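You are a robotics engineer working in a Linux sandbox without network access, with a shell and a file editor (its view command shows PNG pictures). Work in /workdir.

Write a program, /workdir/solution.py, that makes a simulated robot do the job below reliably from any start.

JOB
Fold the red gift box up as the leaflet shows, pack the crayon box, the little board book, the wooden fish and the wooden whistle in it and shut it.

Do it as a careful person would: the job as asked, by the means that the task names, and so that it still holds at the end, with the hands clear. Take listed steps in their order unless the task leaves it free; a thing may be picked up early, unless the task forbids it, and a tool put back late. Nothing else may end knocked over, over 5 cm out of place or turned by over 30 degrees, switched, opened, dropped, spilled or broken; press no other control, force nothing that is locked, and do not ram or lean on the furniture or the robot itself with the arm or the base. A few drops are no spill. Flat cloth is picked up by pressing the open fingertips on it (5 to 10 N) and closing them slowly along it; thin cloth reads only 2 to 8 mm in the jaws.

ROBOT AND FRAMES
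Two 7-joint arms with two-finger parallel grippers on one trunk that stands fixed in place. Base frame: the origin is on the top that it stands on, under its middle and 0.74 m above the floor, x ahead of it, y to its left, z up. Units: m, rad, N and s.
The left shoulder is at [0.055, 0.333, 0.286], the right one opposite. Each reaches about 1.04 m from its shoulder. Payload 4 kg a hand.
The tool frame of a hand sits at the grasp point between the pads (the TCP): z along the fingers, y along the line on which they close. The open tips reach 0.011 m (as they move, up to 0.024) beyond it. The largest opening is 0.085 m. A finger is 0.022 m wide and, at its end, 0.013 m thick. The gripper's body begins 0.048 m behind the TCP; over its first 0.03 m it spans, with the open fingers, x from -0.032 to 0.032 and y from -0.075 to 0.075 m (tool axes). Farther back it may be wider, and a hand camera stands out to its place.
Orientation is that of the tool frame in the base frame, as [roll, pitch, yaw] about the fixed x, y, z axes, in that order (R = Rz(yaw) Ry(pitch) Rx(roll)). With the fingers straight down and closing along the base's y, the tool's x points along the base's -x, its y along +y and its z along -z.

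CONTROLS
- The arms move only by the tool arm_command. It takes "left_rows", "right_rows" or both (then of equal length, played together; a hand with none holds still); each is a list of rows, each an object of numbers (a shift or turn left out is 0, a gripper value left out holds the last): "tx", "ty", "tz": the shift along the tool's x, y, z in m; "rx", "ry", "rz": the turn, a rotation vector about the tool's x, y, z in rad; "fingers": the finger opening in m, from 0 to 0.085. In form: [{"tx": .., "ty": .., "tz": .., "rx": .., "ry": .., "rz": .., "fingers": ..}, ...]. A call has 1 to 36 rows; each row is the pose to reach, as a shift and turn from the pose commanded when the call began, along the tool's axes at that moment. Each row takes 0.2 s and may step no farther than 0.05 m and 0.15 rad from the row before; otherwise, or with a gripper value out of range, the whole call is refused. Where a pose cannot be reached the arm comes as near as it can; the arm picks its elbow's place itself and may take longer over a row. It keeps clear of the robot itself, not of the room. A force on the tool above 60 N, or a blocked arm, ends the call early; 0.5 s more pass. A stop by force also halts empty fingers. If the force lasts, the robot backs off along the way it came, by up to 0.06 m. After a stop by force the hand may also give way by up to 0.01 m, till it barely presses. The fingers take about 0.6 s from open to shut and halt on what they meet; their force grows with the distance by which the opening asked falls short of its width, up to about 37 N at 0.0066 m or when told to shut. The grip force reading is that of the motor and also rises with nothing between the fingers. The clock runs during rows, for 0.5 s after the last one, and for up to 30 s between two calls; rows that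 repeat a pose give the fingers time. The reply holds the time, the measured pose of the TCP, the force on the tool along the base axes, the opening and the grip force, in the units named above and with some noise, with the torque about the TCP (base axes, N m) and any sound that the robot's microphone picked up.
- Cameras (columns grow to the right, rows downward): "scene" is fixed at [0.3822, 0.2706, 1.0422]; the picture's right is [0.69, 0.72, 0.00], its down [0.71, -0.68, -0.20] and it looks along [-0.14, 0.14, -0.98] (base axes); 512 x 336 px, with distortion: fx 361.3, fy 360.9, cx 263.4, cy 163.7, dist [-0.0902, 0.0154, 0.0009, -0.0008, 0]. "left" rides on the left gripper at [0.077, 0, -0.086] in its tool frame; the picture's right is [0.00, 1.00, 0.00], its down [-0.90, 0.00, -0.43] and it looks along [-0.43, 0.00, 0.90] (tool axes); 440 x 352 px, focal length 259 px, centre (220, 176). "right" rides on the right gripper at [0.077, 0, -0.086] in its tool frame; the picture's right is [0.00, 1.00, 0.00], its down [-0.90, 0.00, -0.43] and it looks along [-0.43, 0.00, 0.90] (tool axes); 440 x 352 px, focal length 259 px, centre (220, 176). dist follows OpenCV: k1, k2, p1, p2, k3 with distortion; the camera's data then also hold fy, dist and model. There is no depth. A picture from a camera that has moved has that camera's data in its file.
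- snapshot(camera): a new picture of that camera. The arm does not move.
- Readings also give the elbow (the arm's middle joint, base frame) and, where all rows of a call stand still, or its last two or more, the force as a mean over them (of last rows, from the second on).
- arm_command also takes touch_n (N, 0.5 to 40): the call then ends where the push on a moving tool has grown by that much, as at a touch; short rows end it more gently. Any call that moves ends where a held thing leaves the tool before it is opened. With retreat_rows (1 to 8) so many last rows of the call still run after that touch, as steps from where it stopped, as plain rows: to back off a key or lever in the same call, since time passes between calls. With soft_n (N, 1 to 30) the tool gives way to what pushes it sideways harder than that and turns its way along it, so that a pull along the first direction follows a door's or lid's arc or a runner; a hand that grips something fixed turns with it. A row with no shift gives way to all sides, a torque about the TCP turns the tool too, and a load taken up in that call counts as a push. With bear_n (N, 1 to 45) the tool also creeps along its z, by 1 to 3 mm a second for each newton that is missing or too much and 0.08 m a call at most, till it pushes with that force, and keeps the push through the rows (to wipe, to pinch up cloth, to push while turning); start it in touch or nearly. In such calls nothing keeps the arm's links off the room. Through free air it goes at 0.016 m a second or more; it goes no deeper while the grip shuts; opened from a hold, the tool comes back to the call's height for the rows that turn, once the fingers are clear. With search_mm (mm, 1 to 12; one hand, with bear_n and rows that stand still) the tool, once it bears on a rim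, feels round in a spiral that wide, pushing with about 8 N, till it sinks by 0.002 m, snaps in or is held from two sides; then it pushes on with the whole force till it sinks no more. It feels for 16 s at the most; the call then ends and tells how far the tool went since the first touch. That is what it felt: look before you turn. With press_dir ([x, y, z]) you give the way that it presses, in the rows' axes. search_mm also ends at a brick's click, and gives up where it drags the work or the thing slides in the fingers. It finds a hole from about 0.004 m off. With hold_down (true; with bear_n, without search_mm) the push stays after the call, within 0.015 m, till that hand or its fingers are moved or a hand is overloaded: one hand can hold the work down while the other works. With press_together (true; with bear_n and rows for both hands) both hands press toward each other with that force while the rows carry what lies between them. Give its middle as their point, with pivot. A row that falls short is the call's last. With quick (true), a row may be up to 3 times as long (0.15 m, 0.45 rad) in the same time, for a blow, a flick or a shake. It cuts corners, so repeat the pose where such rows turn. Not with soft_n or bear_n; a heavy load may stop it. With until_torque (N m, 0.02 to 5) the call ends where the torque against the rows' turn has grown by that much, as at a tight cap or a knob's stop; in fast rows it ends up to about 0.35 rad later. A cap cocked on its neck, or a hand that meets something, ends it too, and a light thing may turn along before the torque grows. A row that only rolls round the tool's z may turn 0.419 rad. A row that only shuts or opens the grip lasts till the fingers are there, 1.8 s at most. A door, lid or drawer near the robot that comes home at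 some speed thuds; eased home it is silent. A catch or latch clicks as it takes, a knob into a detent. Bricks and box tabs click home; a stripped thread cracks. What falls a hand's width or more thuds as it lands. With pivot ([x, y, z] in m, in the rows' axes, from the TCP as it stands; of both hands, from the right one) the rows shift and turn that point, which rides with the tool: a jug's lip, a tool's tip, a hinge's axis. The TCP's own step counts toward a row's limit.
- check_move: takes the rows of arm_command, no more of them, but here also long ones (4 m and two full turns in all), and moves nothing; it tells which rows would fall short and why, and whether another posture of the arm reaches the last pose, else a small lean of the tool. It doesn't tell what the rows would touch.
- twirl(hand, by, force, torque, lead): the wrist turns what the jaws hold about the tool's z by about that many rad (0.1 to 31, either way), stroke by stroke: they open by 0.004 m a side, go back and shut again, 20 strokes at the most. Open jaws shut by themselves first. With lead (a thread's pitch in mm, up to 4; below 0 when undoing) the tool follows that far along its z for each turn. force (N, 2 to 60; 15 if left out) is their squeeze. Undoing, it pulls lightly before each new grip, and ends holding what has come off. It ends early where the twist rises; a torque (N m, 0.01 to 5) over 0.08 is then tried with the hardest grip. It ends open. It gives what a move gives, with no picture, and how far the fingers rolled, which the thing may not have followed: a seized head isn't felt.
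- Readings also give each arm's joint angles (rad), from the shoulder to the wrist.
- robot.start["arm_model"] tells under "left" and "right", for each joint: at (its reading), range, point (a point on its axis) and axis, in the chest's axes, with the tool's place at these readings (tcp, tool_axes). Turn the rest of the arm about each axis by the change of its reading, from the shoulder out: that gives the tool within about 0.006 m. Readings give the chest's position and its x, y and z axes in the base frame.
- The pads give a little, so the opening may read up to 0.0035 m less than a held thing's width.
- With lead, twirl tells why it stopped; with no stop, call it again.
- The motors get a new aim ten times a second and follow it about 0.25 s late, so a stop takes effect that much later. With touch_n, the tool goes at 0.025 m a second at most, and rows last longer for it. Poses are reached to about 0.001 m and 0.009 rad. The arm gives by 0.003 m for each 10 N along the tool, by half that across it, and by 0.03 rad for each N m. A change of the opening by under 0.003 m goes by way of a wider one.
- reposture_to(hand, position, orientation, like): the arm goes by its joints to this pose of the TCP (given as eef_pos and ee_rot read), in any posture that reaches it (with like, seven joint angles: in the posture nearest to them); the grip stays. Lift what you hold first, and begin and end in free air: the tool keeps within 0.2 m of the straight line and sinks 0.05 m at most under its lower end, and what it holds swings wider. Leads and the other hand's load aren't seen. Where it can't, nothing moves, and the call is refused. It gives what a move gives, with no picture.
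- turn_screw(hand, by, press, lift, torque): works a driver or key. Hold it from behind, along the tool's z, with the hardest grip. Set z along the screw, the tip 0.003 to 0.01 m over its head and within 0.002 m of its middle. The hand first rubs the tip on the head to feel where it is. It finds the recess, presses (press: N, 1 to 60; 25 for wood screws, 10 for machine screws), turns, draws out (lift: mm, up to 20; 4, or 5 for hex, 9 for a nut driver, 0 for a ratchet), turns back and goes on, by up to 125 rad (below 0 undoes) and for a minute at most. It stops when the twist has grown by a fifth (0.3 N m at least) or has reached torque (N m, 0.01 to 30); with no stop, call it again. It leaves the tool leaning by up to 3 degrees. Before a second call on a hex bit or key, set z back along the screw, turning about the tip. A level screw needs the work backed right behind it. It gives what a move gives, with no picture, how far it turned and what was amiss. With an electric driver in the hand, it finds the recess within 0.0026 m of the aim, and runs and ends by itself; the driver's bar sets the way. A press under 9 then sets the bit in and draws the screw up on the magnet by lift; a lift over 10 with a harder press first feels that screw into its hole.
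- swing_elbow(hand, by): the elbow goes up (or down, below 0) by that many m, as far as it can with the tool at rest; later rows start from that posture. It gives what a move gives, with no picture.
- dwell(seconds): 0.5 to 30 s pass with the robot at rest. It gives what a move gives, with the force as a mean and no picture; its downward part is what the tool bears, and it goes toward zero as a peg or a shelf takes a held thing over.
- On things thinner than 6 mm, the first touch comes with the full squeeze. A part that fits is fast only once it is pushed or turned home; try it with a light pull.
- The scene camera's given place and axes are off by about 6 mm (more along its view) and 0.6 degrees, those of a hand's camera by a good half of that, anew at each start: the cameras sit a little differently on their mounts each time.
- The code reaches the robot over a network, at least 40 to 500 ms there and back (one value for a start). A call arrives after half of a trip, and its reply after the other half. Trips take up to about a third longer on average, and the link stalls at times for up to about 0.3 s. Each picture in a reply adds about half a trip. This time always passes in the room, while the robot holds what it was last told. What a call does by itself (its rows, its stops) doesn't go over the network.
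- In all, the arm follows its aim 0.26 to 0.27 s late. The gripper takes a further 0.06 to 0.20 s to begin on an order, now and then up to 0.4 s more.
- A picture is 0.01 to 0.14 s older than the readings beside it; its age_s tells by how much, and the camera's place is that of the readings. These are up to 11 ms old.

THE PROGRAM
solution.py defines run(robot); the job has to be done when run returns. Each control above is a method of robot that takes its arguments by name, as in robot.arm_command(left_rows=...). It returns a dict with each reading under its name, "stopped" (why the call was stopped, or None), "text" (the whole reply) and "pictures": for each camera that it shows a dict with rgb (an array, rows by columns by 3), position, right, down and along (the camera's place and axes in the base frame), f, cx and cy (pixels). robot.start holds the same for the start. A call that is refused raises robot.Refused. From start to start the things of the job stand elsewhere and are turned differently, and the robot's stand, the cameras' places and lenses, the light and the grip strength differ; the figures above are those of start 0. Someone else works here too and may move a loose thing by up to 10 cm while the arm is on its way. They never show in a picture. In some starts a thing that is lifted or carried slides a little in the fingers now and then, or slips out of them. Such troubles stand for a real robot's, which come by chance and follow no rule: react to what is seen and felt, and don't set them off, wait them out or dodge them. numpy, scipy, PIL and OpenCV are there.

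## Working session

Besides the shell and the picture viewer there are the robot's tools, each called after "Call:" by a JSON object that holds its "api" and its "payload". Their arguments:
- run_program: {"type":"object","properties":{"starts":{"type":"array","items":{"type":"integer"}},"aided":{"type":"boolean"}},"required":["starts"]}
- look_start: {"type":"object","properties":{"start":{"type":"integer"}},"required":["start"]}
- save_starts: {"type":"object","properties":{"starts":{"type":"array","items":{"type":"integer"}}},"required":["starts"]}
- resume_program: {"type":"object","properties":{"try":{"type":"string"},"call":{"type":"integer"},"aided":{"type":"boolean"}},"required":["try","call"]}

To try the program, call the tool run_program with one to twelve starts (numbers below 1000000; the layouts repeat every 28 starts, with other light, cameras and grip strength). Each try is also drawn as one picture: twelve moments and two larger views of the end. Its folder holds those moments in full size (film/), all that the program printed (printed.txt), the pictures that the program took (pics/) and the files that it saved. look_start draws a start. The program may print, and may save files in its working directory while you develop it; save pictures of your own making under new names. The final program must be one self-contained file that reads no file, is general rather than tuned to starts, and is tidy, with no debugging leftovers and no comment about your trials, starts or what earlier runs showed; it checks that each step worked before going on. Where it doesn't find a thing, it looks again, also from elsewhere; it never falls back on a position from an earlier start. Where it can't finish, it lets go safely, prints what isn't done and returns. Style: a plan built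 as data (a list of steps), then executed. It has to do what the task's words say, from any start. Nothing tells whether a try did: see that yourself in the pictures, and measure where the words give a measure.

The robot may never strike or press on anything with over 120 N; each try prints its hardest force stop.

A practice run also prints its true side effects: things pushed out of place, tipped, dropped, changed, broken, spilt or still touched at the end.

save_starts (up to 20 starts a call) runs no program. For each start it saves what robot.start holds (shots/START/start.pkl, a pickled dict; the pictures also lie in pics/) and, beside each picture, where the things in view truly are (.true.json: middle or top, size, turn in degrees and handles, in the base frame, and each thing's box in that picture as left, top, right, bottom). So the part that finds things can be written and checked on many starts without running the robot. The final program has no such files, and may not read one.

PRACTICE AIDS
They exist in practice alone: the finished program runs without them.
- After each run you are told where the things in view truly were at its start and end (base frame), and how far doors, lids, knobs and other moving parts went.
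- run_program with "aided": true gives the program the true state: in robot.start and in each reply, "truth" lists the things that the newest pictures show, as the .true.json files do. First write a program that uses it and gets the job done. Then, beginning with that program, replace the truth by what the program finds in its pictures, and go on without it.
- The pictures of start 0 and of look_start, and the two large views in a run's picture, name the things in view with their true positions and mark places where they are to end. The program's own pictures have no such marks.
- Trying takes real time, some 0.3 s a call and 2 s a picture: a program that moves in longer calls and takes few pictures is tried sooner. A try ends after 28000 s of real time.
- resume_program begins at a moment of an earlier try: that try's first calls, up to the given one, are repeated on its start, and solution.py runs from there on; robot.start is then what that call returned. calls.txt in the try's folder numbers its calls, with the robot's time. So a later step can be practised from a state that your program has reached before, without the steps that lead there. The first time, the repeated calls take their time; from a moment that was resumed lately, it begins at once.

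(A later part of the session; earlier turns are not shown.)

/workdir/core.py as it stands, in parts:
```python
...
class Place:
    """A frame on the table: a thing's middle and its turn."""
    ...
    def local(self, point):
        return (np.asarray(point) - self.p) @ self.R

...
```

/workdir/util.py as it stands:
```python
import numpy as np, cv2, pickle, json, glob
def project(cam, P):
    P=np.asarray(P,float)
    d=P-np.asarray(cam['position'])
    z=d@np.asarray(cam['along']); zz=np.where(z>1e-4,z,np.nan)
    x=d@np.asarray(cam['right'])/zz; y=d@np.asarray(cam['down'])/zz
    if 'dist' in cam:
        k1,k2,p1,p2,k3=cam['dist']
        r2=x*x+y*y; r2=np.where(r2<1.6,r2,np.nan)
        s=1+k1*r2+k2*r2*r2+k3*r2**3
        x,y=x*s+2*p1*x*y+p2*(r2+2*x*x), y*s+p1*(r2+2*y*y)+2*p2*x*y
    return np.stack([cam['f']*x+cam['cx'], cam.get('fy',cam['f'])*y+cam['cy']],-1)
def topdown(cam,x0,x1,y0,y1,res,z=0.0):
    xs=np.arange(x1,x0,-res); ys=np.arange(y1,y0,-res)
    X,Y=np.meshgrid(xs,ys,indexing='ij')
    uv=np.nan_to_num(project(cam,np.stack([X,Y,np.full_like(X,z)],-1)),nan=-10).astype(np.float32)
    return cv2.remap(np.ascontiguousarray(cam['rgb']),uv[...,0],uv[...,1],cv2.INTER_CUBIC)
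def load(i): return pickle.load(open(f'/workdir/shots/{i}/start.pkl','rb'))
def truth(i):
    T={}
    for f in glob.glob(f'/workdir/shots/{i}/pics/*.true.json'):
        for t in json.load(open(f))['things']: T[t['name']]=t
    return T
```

View /workdir/v/a.png

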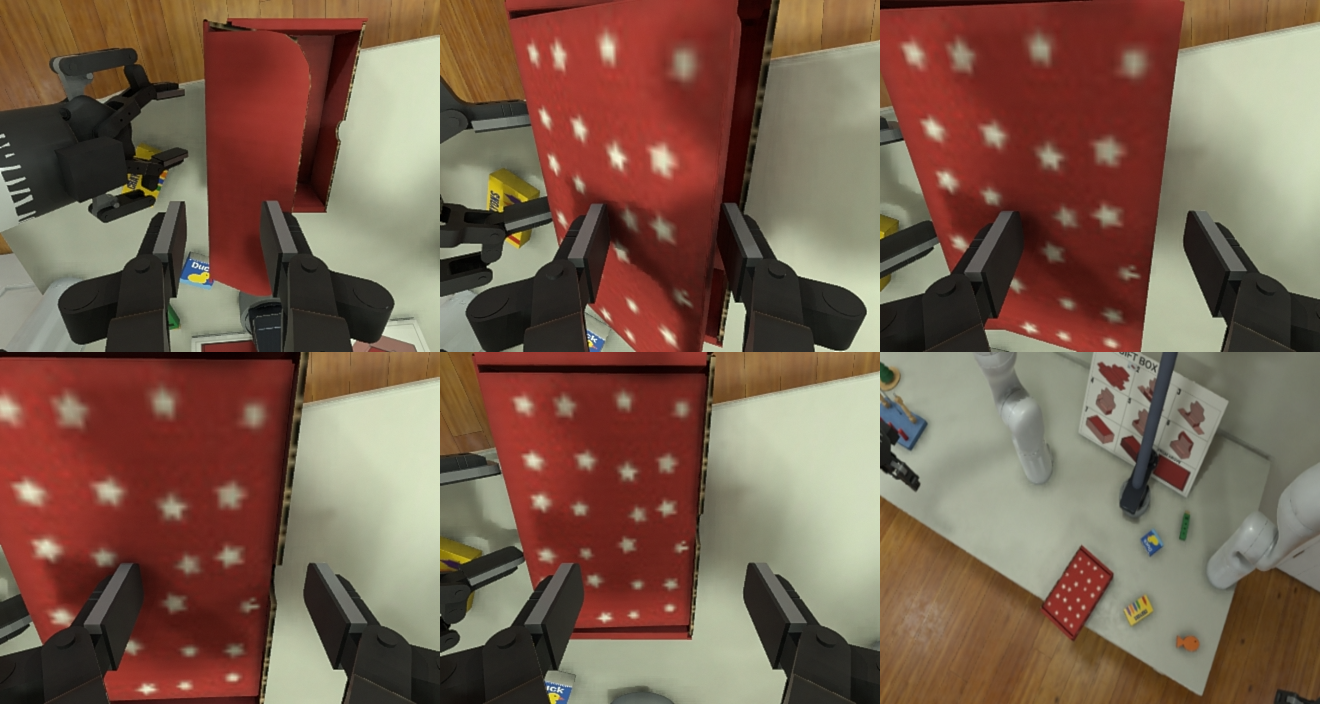

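View /workdir/v/m0.png

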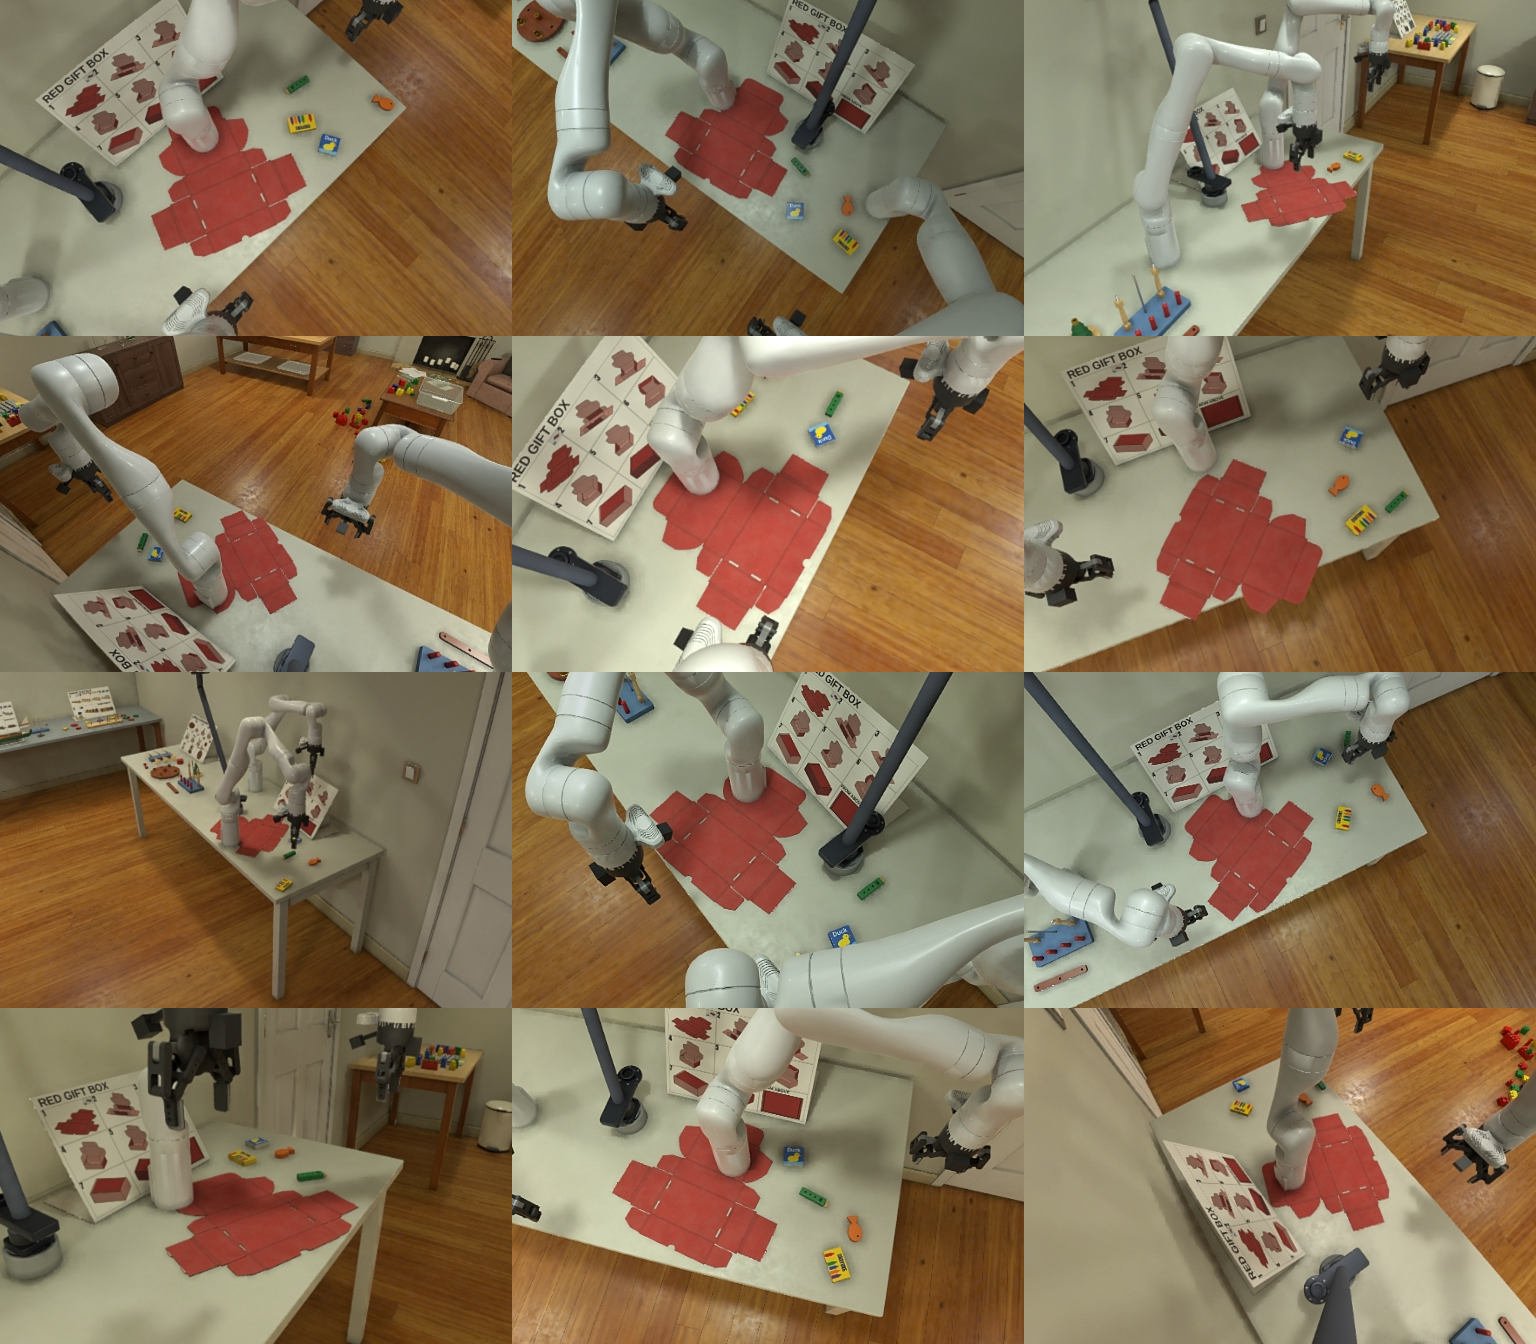

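View /workdir/v/m1.png

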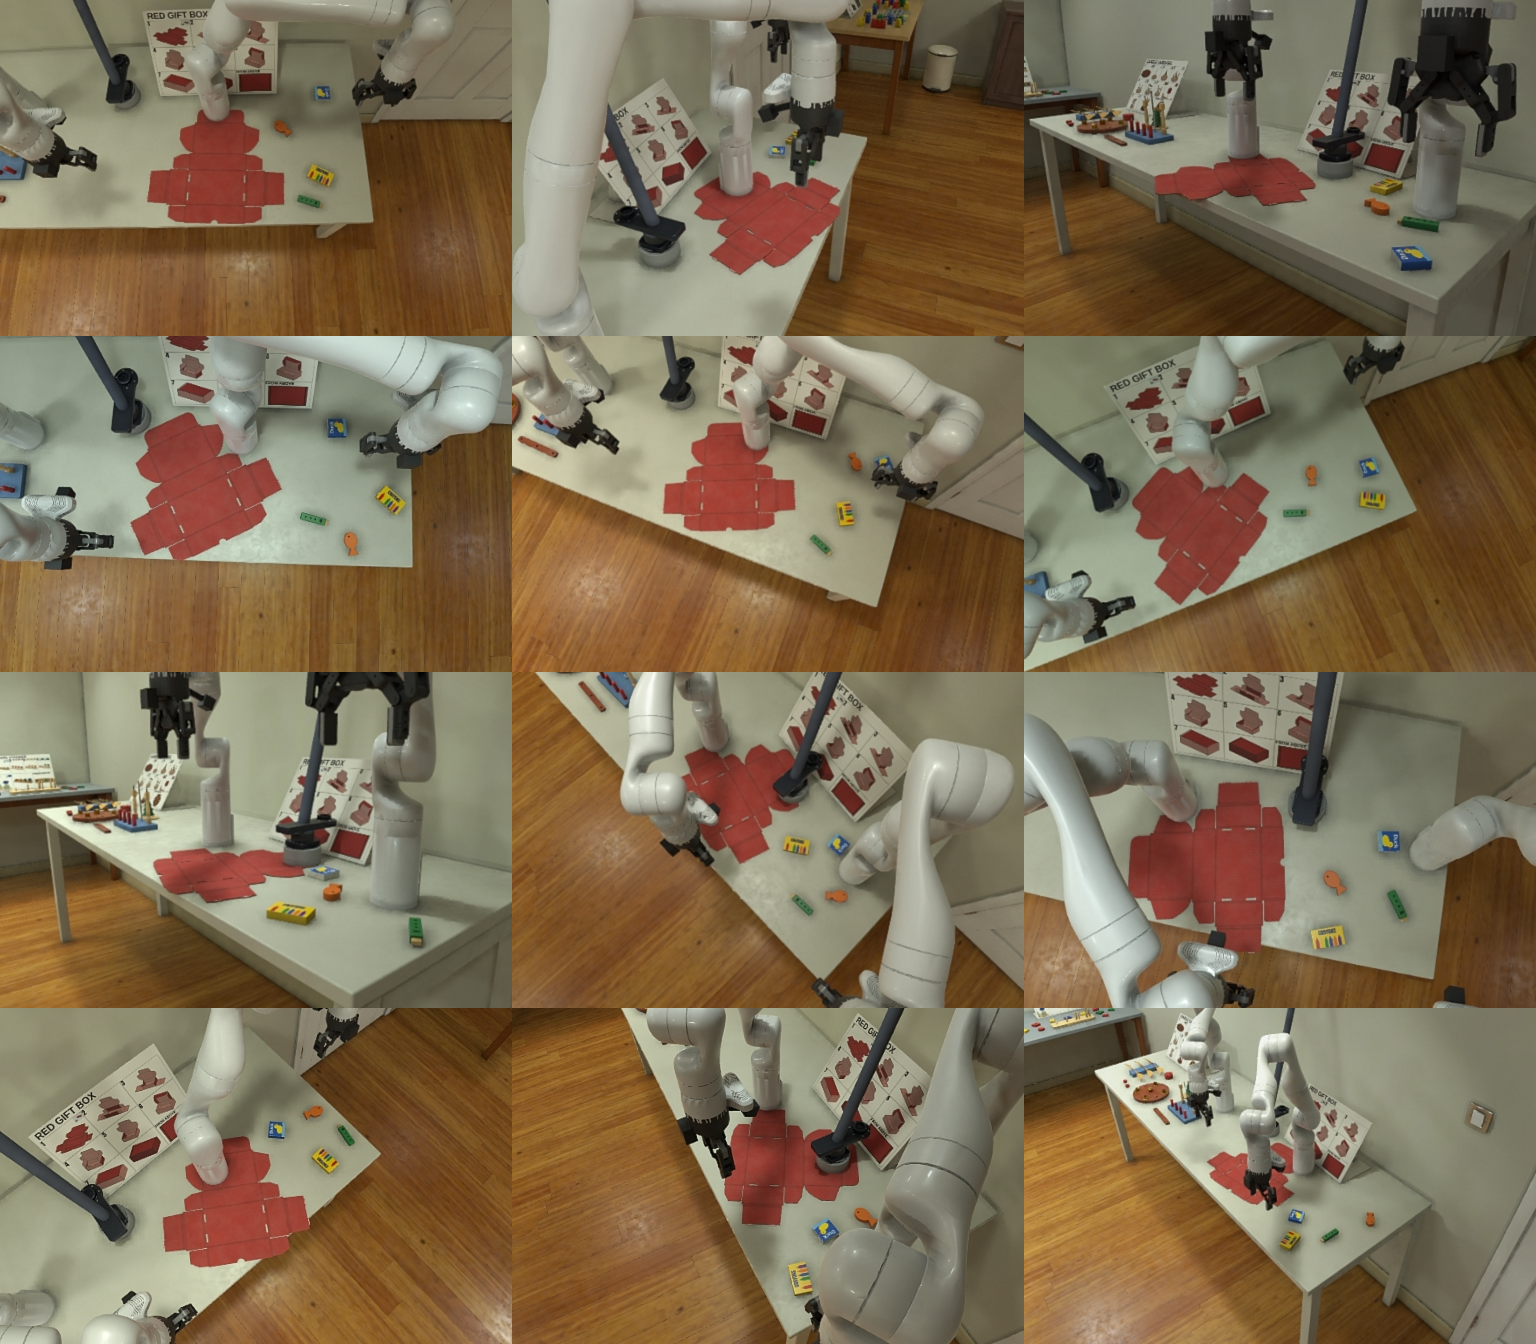

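```bash
cd /workdir && python - <<'E'
from util import *
from core import *
for i in range(28):
    T=truth(i); st=load(i); b=T.get('red gift box'); 
    s='%2d '%i
    if b:
        P=Place(*b['centre'][:2],b['yaw']); w=T.get('red gift box front wall'); sg=1
        if w is None: w=T.get('red gift box back wall'); sg=-1
        if w and sg*P.local(w['pivot'])[1]>0: P=Place(P.x,P.y,P.yaw+180)
        s+='(%.2f %.2f %4.0f) '%(P.x,P.y,P.yaw)
    for k in ('crayon box','little board book','wooden fish','wooden whistle'):
        t=T.get(k); s+=('%5.2f,%5.2f '%tuple(t['centre'][:2])) if t else '     ?      '
    s+=' L%s R%s'%(np.round(st['left_eef_pos'],2),np.round(st['right_eef_pos'],2))
    print(s)
E
```

```text
 0 (0.25 0.26   70)  0.23, 0.57  0.34, 0.58  0.36, 0.79  0.14, 0.64  L[0.21 0.78 0.26] R[0.45 0.09 0.29]
 1 (0.21 -0.20   96)  0.23, 0.30  0.24, 0.11  0.13, 0.25  0.11, 0.04  L[0.53 0.25 0.24] R[ 0.44 -0.14  0.3 ]
 2 (0.29 0.16   51)  0.34, 0.55      ?       0.31, 0.43      ?       L[0.39 0.59 0.34] R[0.38 0.03 0.28]
 3 (0.26 0.29   60)  0.25, 0.67  0.06, 0.61  0.19, 0.77  0.06, 0.70  L[0.06 0.8  0.24] R[0.37 0.04 0.23]
 4 (0.28 0.27   87)  0.04, 0.56  0.28, 0.57      ?       0.27, 0.67  L[0.47 0.59 0.28] R[0.37 0.04 0.34]
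 5 (0.29 0.30  -45)  0.40, 0.68  0.16, 0.76  0.28, 0.67  0.39, 0.80  L[0.21 0.78 0.3 ] R[0.37 0.06 0.29]
 6 (0.20 -0.22   78)  0.39,-0.65  0.39,-0.26  0.51,-0.44  0.38,-0.41  L[ 0.45 -0.08  0.34] R[ 0.43 -0.64  0.24]
 7 (0.23 -0.23  101)      ?       0.15, 0.16      ?       0.00, 0.11  L[0.42 0.18 0.28] R[ 0.43 -0.16  0.25]
 8 (0.25 0.28  116)  0.25, 0.60  0.01, 0.64  0.22, 0.76 -0.00, 0.74  L[0.17 0.66 0.32] R[0.38 0.02 0.33]
 9 (0.31 0.35   67)  0.06, 0.62  0.04, 0.75  0.15, 0.72  0.29, 0.62  L[0.47 0.59 0.27] R[0.37 0.07 0.34]
10 (0.21 0.26   79)  0.27, 0.66  0.01, 0.49  0.17, 0.68  0.11, 0.57  L[0.06 0.8  0.25] R[0.38 0.01 0.31]
11 (0.24 0.26   72)  0.06, 0.68  0.11, 0.79  0.29, 0.58  0.39, 0.62  L[0.4  0.54 0.33] R[0.37 0.04 0.25]
12 (0.34 0.33   88)  0.32, 0.68  0.01, 0.71  0.14, 0.56  0.40, 0.64  L[0.21 0.78 0.31] R[0.37 0.03 0.32]
13 (0.24 0.24   72)  0.13, 0.67  0.10, 0.56 -0.01, 0.46  0.23, 0.57  L[0.06 0.68 0.31] R[0.38 0.02 0.34]
14 (0.16 -0.14 -117)  0.01, 0.18  0.30, 0.40  0.14, 0.24  0.16, 0.34  L[0.43 0.49 0.25] R[0.38 0.03 0.26]
15 (0.26 0.23  118)  0.23, 0.77  0.01, 0.61  0.36, 0.66  0.29, 0.55  L[0.17 0.66 0.33] R[0.37 0.04 0.32]
16 (0.30 0.32  113)  0.22, 0.70  0.00, 0.78  0.03, 0.69  0.35, 0.67  L[0.21 0.78 0.29] R[0.37 0.04 0.33]
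17 (0.25 0.26  121)  0.34, 0.76  0.23, 0.80  0.19, 0.62  0.28, 0.53  L[0.07 0.81 0.3 ] R[0.38 0.01 0.24]
18 (0.24 -0.10   74)  0.27, 0.26  0.05, 0.12  0.13, 0.23  0.17, 0.45  L[0.38 0.49 0.32] R[0.38 0.03 0.3 ]
19 (0.19 -0.13   74)  0.13, 0.15  0.03, 0.24  0.16, 0.35  0.25, 0.29  L[0.39 0.49 0.34] R[0.38 0.01 0.23]
20 (0.18 -0.14 -167)  0.32, 0.11  0.05, 0.23  0.18, 0.10  0.21, 0.27  L[0.46 0.29 0.3 ] R[ 0.45 -0.09  0.27]
21 (0.24 0.28   59)  0.27, 0.62  0.08, 0.58  0.12, 0.72  0.24, 0.74  L[0.06 0.8  0.24] R[0.38 0.01 0.27]
22 (0.18 -0.10   59)  0.28, 0.28  0.15, 0.20  0.03, 0.21      ?       L[0.36 0.49 0.34] R[0.37 0.07 0.33]
23 (0.29 0.22  100)  0.38, 0.63  0.28, 0.55  0.06, 0.74  0.24, 0.70  L[0.47 0.58 0.25] R[0.38 0.03 0.25]
24 (0.24 -0.11  101)  0.27, 0.14  0.09, 0.10  0.27, 0.30 -0.01, 0.18  L[0.49 0.39 0.24] R[ 0.45 -0.09  0.23]
25 (0.26 -0.18   74)  0.05, 0.14      ?       0.23, 0.18  0.32, 0.19  L[0.46 0.29 0.26] R[ 0.37 -0.06  0.32]
26 (0.16 0.14   28)  0.03,-0.12  0.23,-0.08  0.29,-0.31  0.32,-0.02  L[0.42 0.18 0.25] R[ 0.47 -0.27  0.26]
27 (0.17 -0.16    9)  0.25, 0.23  0.32, 0.12  0.24, 0.32  0.04, 0.18  L[0.45 0.3  0.31] R[ 0.38 -0.03  0.31]
```

```bash
cd /workdir && ls && cat core.py
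```

```text
__pycache__
aid.py
card.py
core.py
dev.py
kin.py
mock.py
pics
runs
shots
solution.py
start0
strokes.py
t1.py
t2.py
util.py
v
import numpy as np
import cv2
from scipy.spatial.transform import Rotation

# ---------------------------------------------------------------- geometry
X, Y, Z = np.eye(3)
HANDS = ("left", "right")
OPEN = 0.085


def vec(*v):
    return np.array(v, float)


def unit(v):
    return v / np.linalg.norm(v, axis=-1, keepdims=True)


def turn(axis, degrees):
    return Rotation.from_rotvec(np.radians(degrees) * np.asarray(axis, float)).as_matrix()


def rotvec(R):
    return Rotation.from_matrix(R).as_rotvec()


def cos(degrees):
    return np.cos(np.radians(degrees))


def sin(degrees):
    return np.sin(np.radians(degrees))


def wrap(degrees):
    return (degrees + 180.0) % 360.0 - 180.0


def other(hand):
    return HANDS[1 - HANDS.index(hand)]


def tool(camera_side, lean=X, by=0.0):
    """Fingers down, the camera toward camera_side, the wrist then leaned toward lean by so many degrees."""
    x = unit(np.asarray(camera_side, float))
    return turn(unit(np.cross(Z, lean)), by) @ np.stack([x, np.cross(-Z, x), -Z], 1)


def reach(opening):
    """How far the fingertips stand out beyond the TCP."""
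    return -0.0328 + np.sqrt(0.057 ** 2 - (opening / 2 - 0.0058) ** 2)


def densify(way, step=0.045, angle=0.135):
    """Poses (position, axes, opening) along a way, at most one row's step apart."""
    out = []
    for (p, R, _), (q, Q, opening) in zip(way, way[1:]):
        d = rotvec(R.T @ Q)
        n = max(1, int(np.ceil(max(np.linalg.norm(q - p) / step, np.linalg.norm(d) / angle))))
        for t in np.arange(1, n + 1) / n:
            out.append((p + (q - p) * t, R @ Rotation.from_rotvec(d * t).as_matrix(), opening))
    return out


class Place:
    """A frame on the table: a thing's middle and its turn."""

    def __init__(self, x, y, yaw):
        self.x, self.y, self.yaw = float(x), float(y), float(wrap(yaw))
        self.p = vec(x, y, 0)
        self.R = np.array([[cos(yaw), -sin(yaw), 0], [sin(yaw), cos(yaw), 0], [0, 0, 1]])

    def point(self, local):
        return np.asarray(local) @ self.R.T + self.p

    def local(self, point):
        return (np.asarray(point) - self.p) @ self.R

    def way(self, poses):
        return [(self.point(p), self.R @ R, opening) for p, R, opening in poses]

    def __repr__(self):
        return f"({self.x:.4f}, {self.y:.4f}, {self.yaw:.1f} deg)"


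# ---------------------------------------------------------------- arm model
UPPER_ARM, FOREARM, WRIST = 0.421, 0.3144, 0.3095
HAND_BALLS = np.array([  # tool x, y, z and radius
    [0, 0, -0.005, 0.026], [0, 0.05, -0.02, 0.02], [0, -0.05, -0.02, 0.02],
    [0, 0.055, -0.055, 0.024], [0, -0.055, -0.055, 0.024], [0, 0.055, -0.085, 0.024], [0, -0.055, -0.085, 0.024],
    [0, 0, -0.075, 0.04], [0, 0, -0.12, 0.045], [0, 0, -0.17, 0.046], [0, 0, -0.22, 0.046], [0, 0, -0.27, 0.05],
    [0.077, 0, -0.1, 0.026], [0.06, 0.025, -0.165, 0.025], [0.06, -0.025, -0.165, 0.025], [-0.042, 0, -0.105, 0.026]])


class Arm:
    """Closed-form posture of one arm with its elbow up, to tell what it reaches and where its links are."""

    def __init__(self, start, hand):
        model = start["arm_model"][hand]
        chest = np.array(start["chest axes"]).T
        self.shoulder = chest @ model["point"][1] + start["chest position"]
        self.shoulder[:2] = (chest @ model["point"][0] + start["chest position"])[:2]
        self.limit = np.array(model["range"])[:, 1]
        roll = -np.sign(model["axis"][0][2])
        self.sign = vec(-roll, 1, roll, 1, roll, 1, roll)

    def posture(self, P, R):
        """Joint angles, elbow and wrist for tool poses P (..., 3) and R (..., 3, 3)."""
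        wrist = P - WRIST * R[..., 2]
        d = np.linalg.norm(wrist - self.shoulder, axis=-1, keepdims=True)
        along = (wrist - self.shoulder) / d
        side = unit(np.cross(Z, along))
        c = np.clip((UPPER_ARM ** 2 + d ** 2 - FOREARM ** 2) / (2 * UPPER_ARM * d), -1, 1)
        upper = c * along + np.sqrt(1 - c ** 2) * np.cross(along, side)
        elbow = self.shoulder + UPPER_ARM * upper
        fore = unit(wrist - elbow)
        ahead = np.cross(side, Z)
        M = np.stack([np.cross(side, fore), side, fore], -2) @ (R * vec(-1, -1, 1))
        bend = (d[..., 0] ** 2 - UPPER_ARM ** 2 - FOREARM ** 2) / (2 * UPPER_ARM * FOREARM)
        q = np.stack([np.arctan2(ahead[..., 1], ahead[..., 0]), np.arctan2((upper * ahead).sum(-1), upper[..., 2]),
                      0 * bend, np.arccos(np.clip(bend, -1, 1)), np.arctan2(M[..., 1, 2], M[..., 0, 2]),
                      np.arccos(np.clip(M[..., 2, 2], -1, 1)), np.arctan2(M[..., 2, 1], -M[..., 2, 0])], -1)
        return q * self.sign, elbow, wrist

    def slack(self, P, R):
        """The least room (rad) to a joint limit or a singular posture along a way (last axis of P but one)."""
        q = self.posture(P, R)[0]
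        room = np.minimum((self.limit - np.abs(q)).min(-1), np.minimum(q[..., 3] - 0.3, q[..., 5] - 0.1)).min(-1)
        jump = np.abs(np.diff(q, axis=-2, prepend=q[..., :1, :])).max((-1, -2))
        return np.where(jump > 3.2, -1.0, room)

    def balls(self, P, R):
        """Centres (..., n, 3) and radii of balls that cover the moving part of the arm."""
        _, elbow, wrist = self.posture(P, R)
        links = [elbow + (wrist - elbow) * t for t in np.linspace(0, 1, 6)]
        links += [self.shoulder + (elbow - self.shoulder) * t for t in (0.25, 0.45, 0.65, 0.85)]
        hand = P[..., None, :] + HAND_BALLS[:, :3] @ np.swapaxes(R, -1, -2)
        return np.concatenate([hand, np.stack(links, -2)], -2), np.r_[HAND_BALLS[:, 3], np.full(len(links), 0.056)]


def gap(a, b):
    """The least distance between two sets of balls."""
    (ca, ra), (cb, rb) = a, b
    return (np.linalg.norm(ca[..., :, None, :] - cb[..., None, :, :], axis=-1) - ra[:, None] - rb).min((-1, -2))


def arrays(way):
    return np.array([w[0] for w in way]), np.array([w[1] for w in way])


class Failed(Exception):
    """A step could not be done."""


# ---------------------------------------------------------------- moving
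TRAVEL_Z = 0.29


class Body:
    """The robot's two hands, moved along ways of poses in the base frame."""

    def __init__(self, robot):
        self.robot, self.last = robot, robot.start
        self.arm = {h: Arm(robot.start, h) for h in HANDS}
        self.aim = {h: self.pose(h) for h in HANDS}
        self.asked = {h: min(max(self.opening(h), 0.0), OPEN) for h in HANDS}
        self.sounds = []

    def call(self, name, **arguments):
        reply = getattr(self.robot, name)(**arguments)
        if "left_eef_pos" in reply:
            self.last = reply
        self.sounds += [line for line in reply["text"].split("\n") if "sound" in line or "click" in line]
        return reply

    def pose(self, hand):
        return np.array(self.last[hand + "_eef_pos"]), Rotation.from_euler("xyz", self.last[hand + "_ee_rot"]).as_matrix()

    def force(self, hand):
        return np.array(self.last.get(hand + "_mean force", self.last[hand + "_contact_force"]))

    def opening(self, hand):
        return self.last[hand + "_opening"]

    def here(self, hand):
        return (*self.aim[hand], self.asked[hand])

    def wait(self, seconds):
        self.call("dwell", seconds=float(seconds))

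    def picture(self, camera):
        return self.call("snapshot", camera=camera)["pictures"][camera]

    def rows(self, hand, poses):
        p, R = self.aim[hand]
        names = ("tx", "ty", "tz", "rx", "ry", "rz", "fingers")
        return [dict(zip(names, map(float, [*(R.T @ (q - p)), *rotvec(R.T @ Q), o]))) for q, Q, o in poses]

    def play(self, poses, **options):
        """One call with a row for each pose of each hand given. Returns why it stopped, or None."""
        stopped = self.call("arm_command", **{h + "_rows": self.rows(h, w) for h, w in poses.items()}, **options)["stopped"]
        for hand, way in poses.items():
            loaded = np.linalg.norm(self.force(hand)) > 2.5
            self.aim[hand] = way[-1][:2] if loaded and not stopped and not options else self.pose(hand)
            self.asked[hand] = way[-1][2]
        return stopped

    def move(self, hand, way, step=0.045, **options):
        """Follow a way. Going on after a stop that only says that the fingers left the card."""
        todo = densify([self.here(hand)] + list(way), step)
        for _ in range(40):
            if not todo:
                return None
            todo = densify([self.here(hand), todo[0]]) + todo[1:]
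            part, todo = todo[:36], todo[36:]
            stopped = self.play({hand: part}, **options)
            if stopped and "left the tool" not in stopped:
                return stopped
            if stopped:
                row = int(stopped.split("row ")[1].split()[0].strip(":,")) if "row " in stopped else len(part)
                todo = part[max(row - 2, 0):] + todo
        return "it kept stopping"

    def grip(self, hand, opening):
        self.play({hand: [(*self.aim[hand], opening)]})

    def crossing(self, hand, start, end):
        """A way through free air between two poses that keeps the wrist inside its range."""
        (p, R, _), (q, Q, opening) = start, end
        arm = self.arm[hand]

        def split(point, axes):
            lean = np.cross(-Z, axes[:, 2])
            lean *= np.arccos(np.clip(-axes[2, 2], -1, 1)) / max(np.linalg.norm(lean), 1e-9)
            x = Rotation.from_rotvec(-lean).apply(axes[:, 0].copy())
            w = point - WRIST * axes[:, 2] - arm.shoulder
            return np.r_[lean, np.degrees(np.arctan2(x[1], x[0])), np.hypot(*w[:2]), np.degrees(np.arctan2(w[1], w[0])), point[2]]

        best = None
        a, b = split(p, R), split(q, Q)
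        for winding in (0, -360, 360):
            change = b - a
            change[3] = wrap(change[3]) + winding
            way = []
            for t in np.linspace(0, 1, 4 + int(abs(change[3]) / 25)):
                *lean, yaw, radius, bearing, height = a + change * t
                axes = Rotation.from_rotvec(lean).as_matrix() @ tool(vec(cos(yaw), sin(yaw), 0))
                point = arm.shoulder + radius * vec(cos(bearing), sin(bearing), 0) + WRIST * axes[:, 2]
                way.append((vec(point[0], point[1], height), axes, opening))
            room = min(float(arm.slack(*arrays(way))), -0.2) - 1e-4 * abs(change[3])
            if best is None or room > best[0]:
                best = room, way
        return best[1][1:]

    def travel(self, hand, pose, height=TRAVEL_Z):
        """Up, across and down to a pose."""
        p, R, opening = self.here(hand)
        top = (vec(p[0], p[1], max(p[2], height)), R, opening)
        over = (vec(pose[0][0], pose[0][1], max(pose[0][2], height)), pose[1], pose[2])
        stopped = self.move(hand, [top] + self.crossing(hand, top, over) + [pose])
        if not stopped and self.off(hand, pose) > 0.003:
            stopped = self.move(hand, [pose])
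        if stopped or self.off(hand, pose) > 0.004:
            raise Failed(f"the {hand} hand did not get to its place ({stopped}, {self.off(hand, pose):.3f})")

    def off(self, hand, pose):
        p, R = self.pose(hand)
        return max(np.linalg.norm(p - pose[0]), 0.1 * np.linalg.norm(rotvec(R.T @ pose[1])))

    def rest_pose(self, hand):
        side = np.sign(self.arm[hand].shoulder[1])
        return vec(0.33, side * 0.5, 0.32), tool(X), OPEN

    def rest(self, hand):
        self.travel(hand, self.rest_pose(hand))

    def press(self, hand, pose, newtons):
        """Set the fingertips down at a pose and keep them pressed there."""
        p, R, opening = pose
        self.move(hand, [(p + 0.004 * Z, R, opening)])
        self.move(hand, [(p - 0.002 * Z, R, opening)] * 2, step=0.004)
        self.play({hand: [self.here(hand)] * 4}, bear_n=newtons, hold_down=True, press_dir=[float(v) for v in R.T @ -Z])
        if self.force(hand)[2] < 0.5 * newtons:
            raise Failed("the holding hand found nothing to press on")
```

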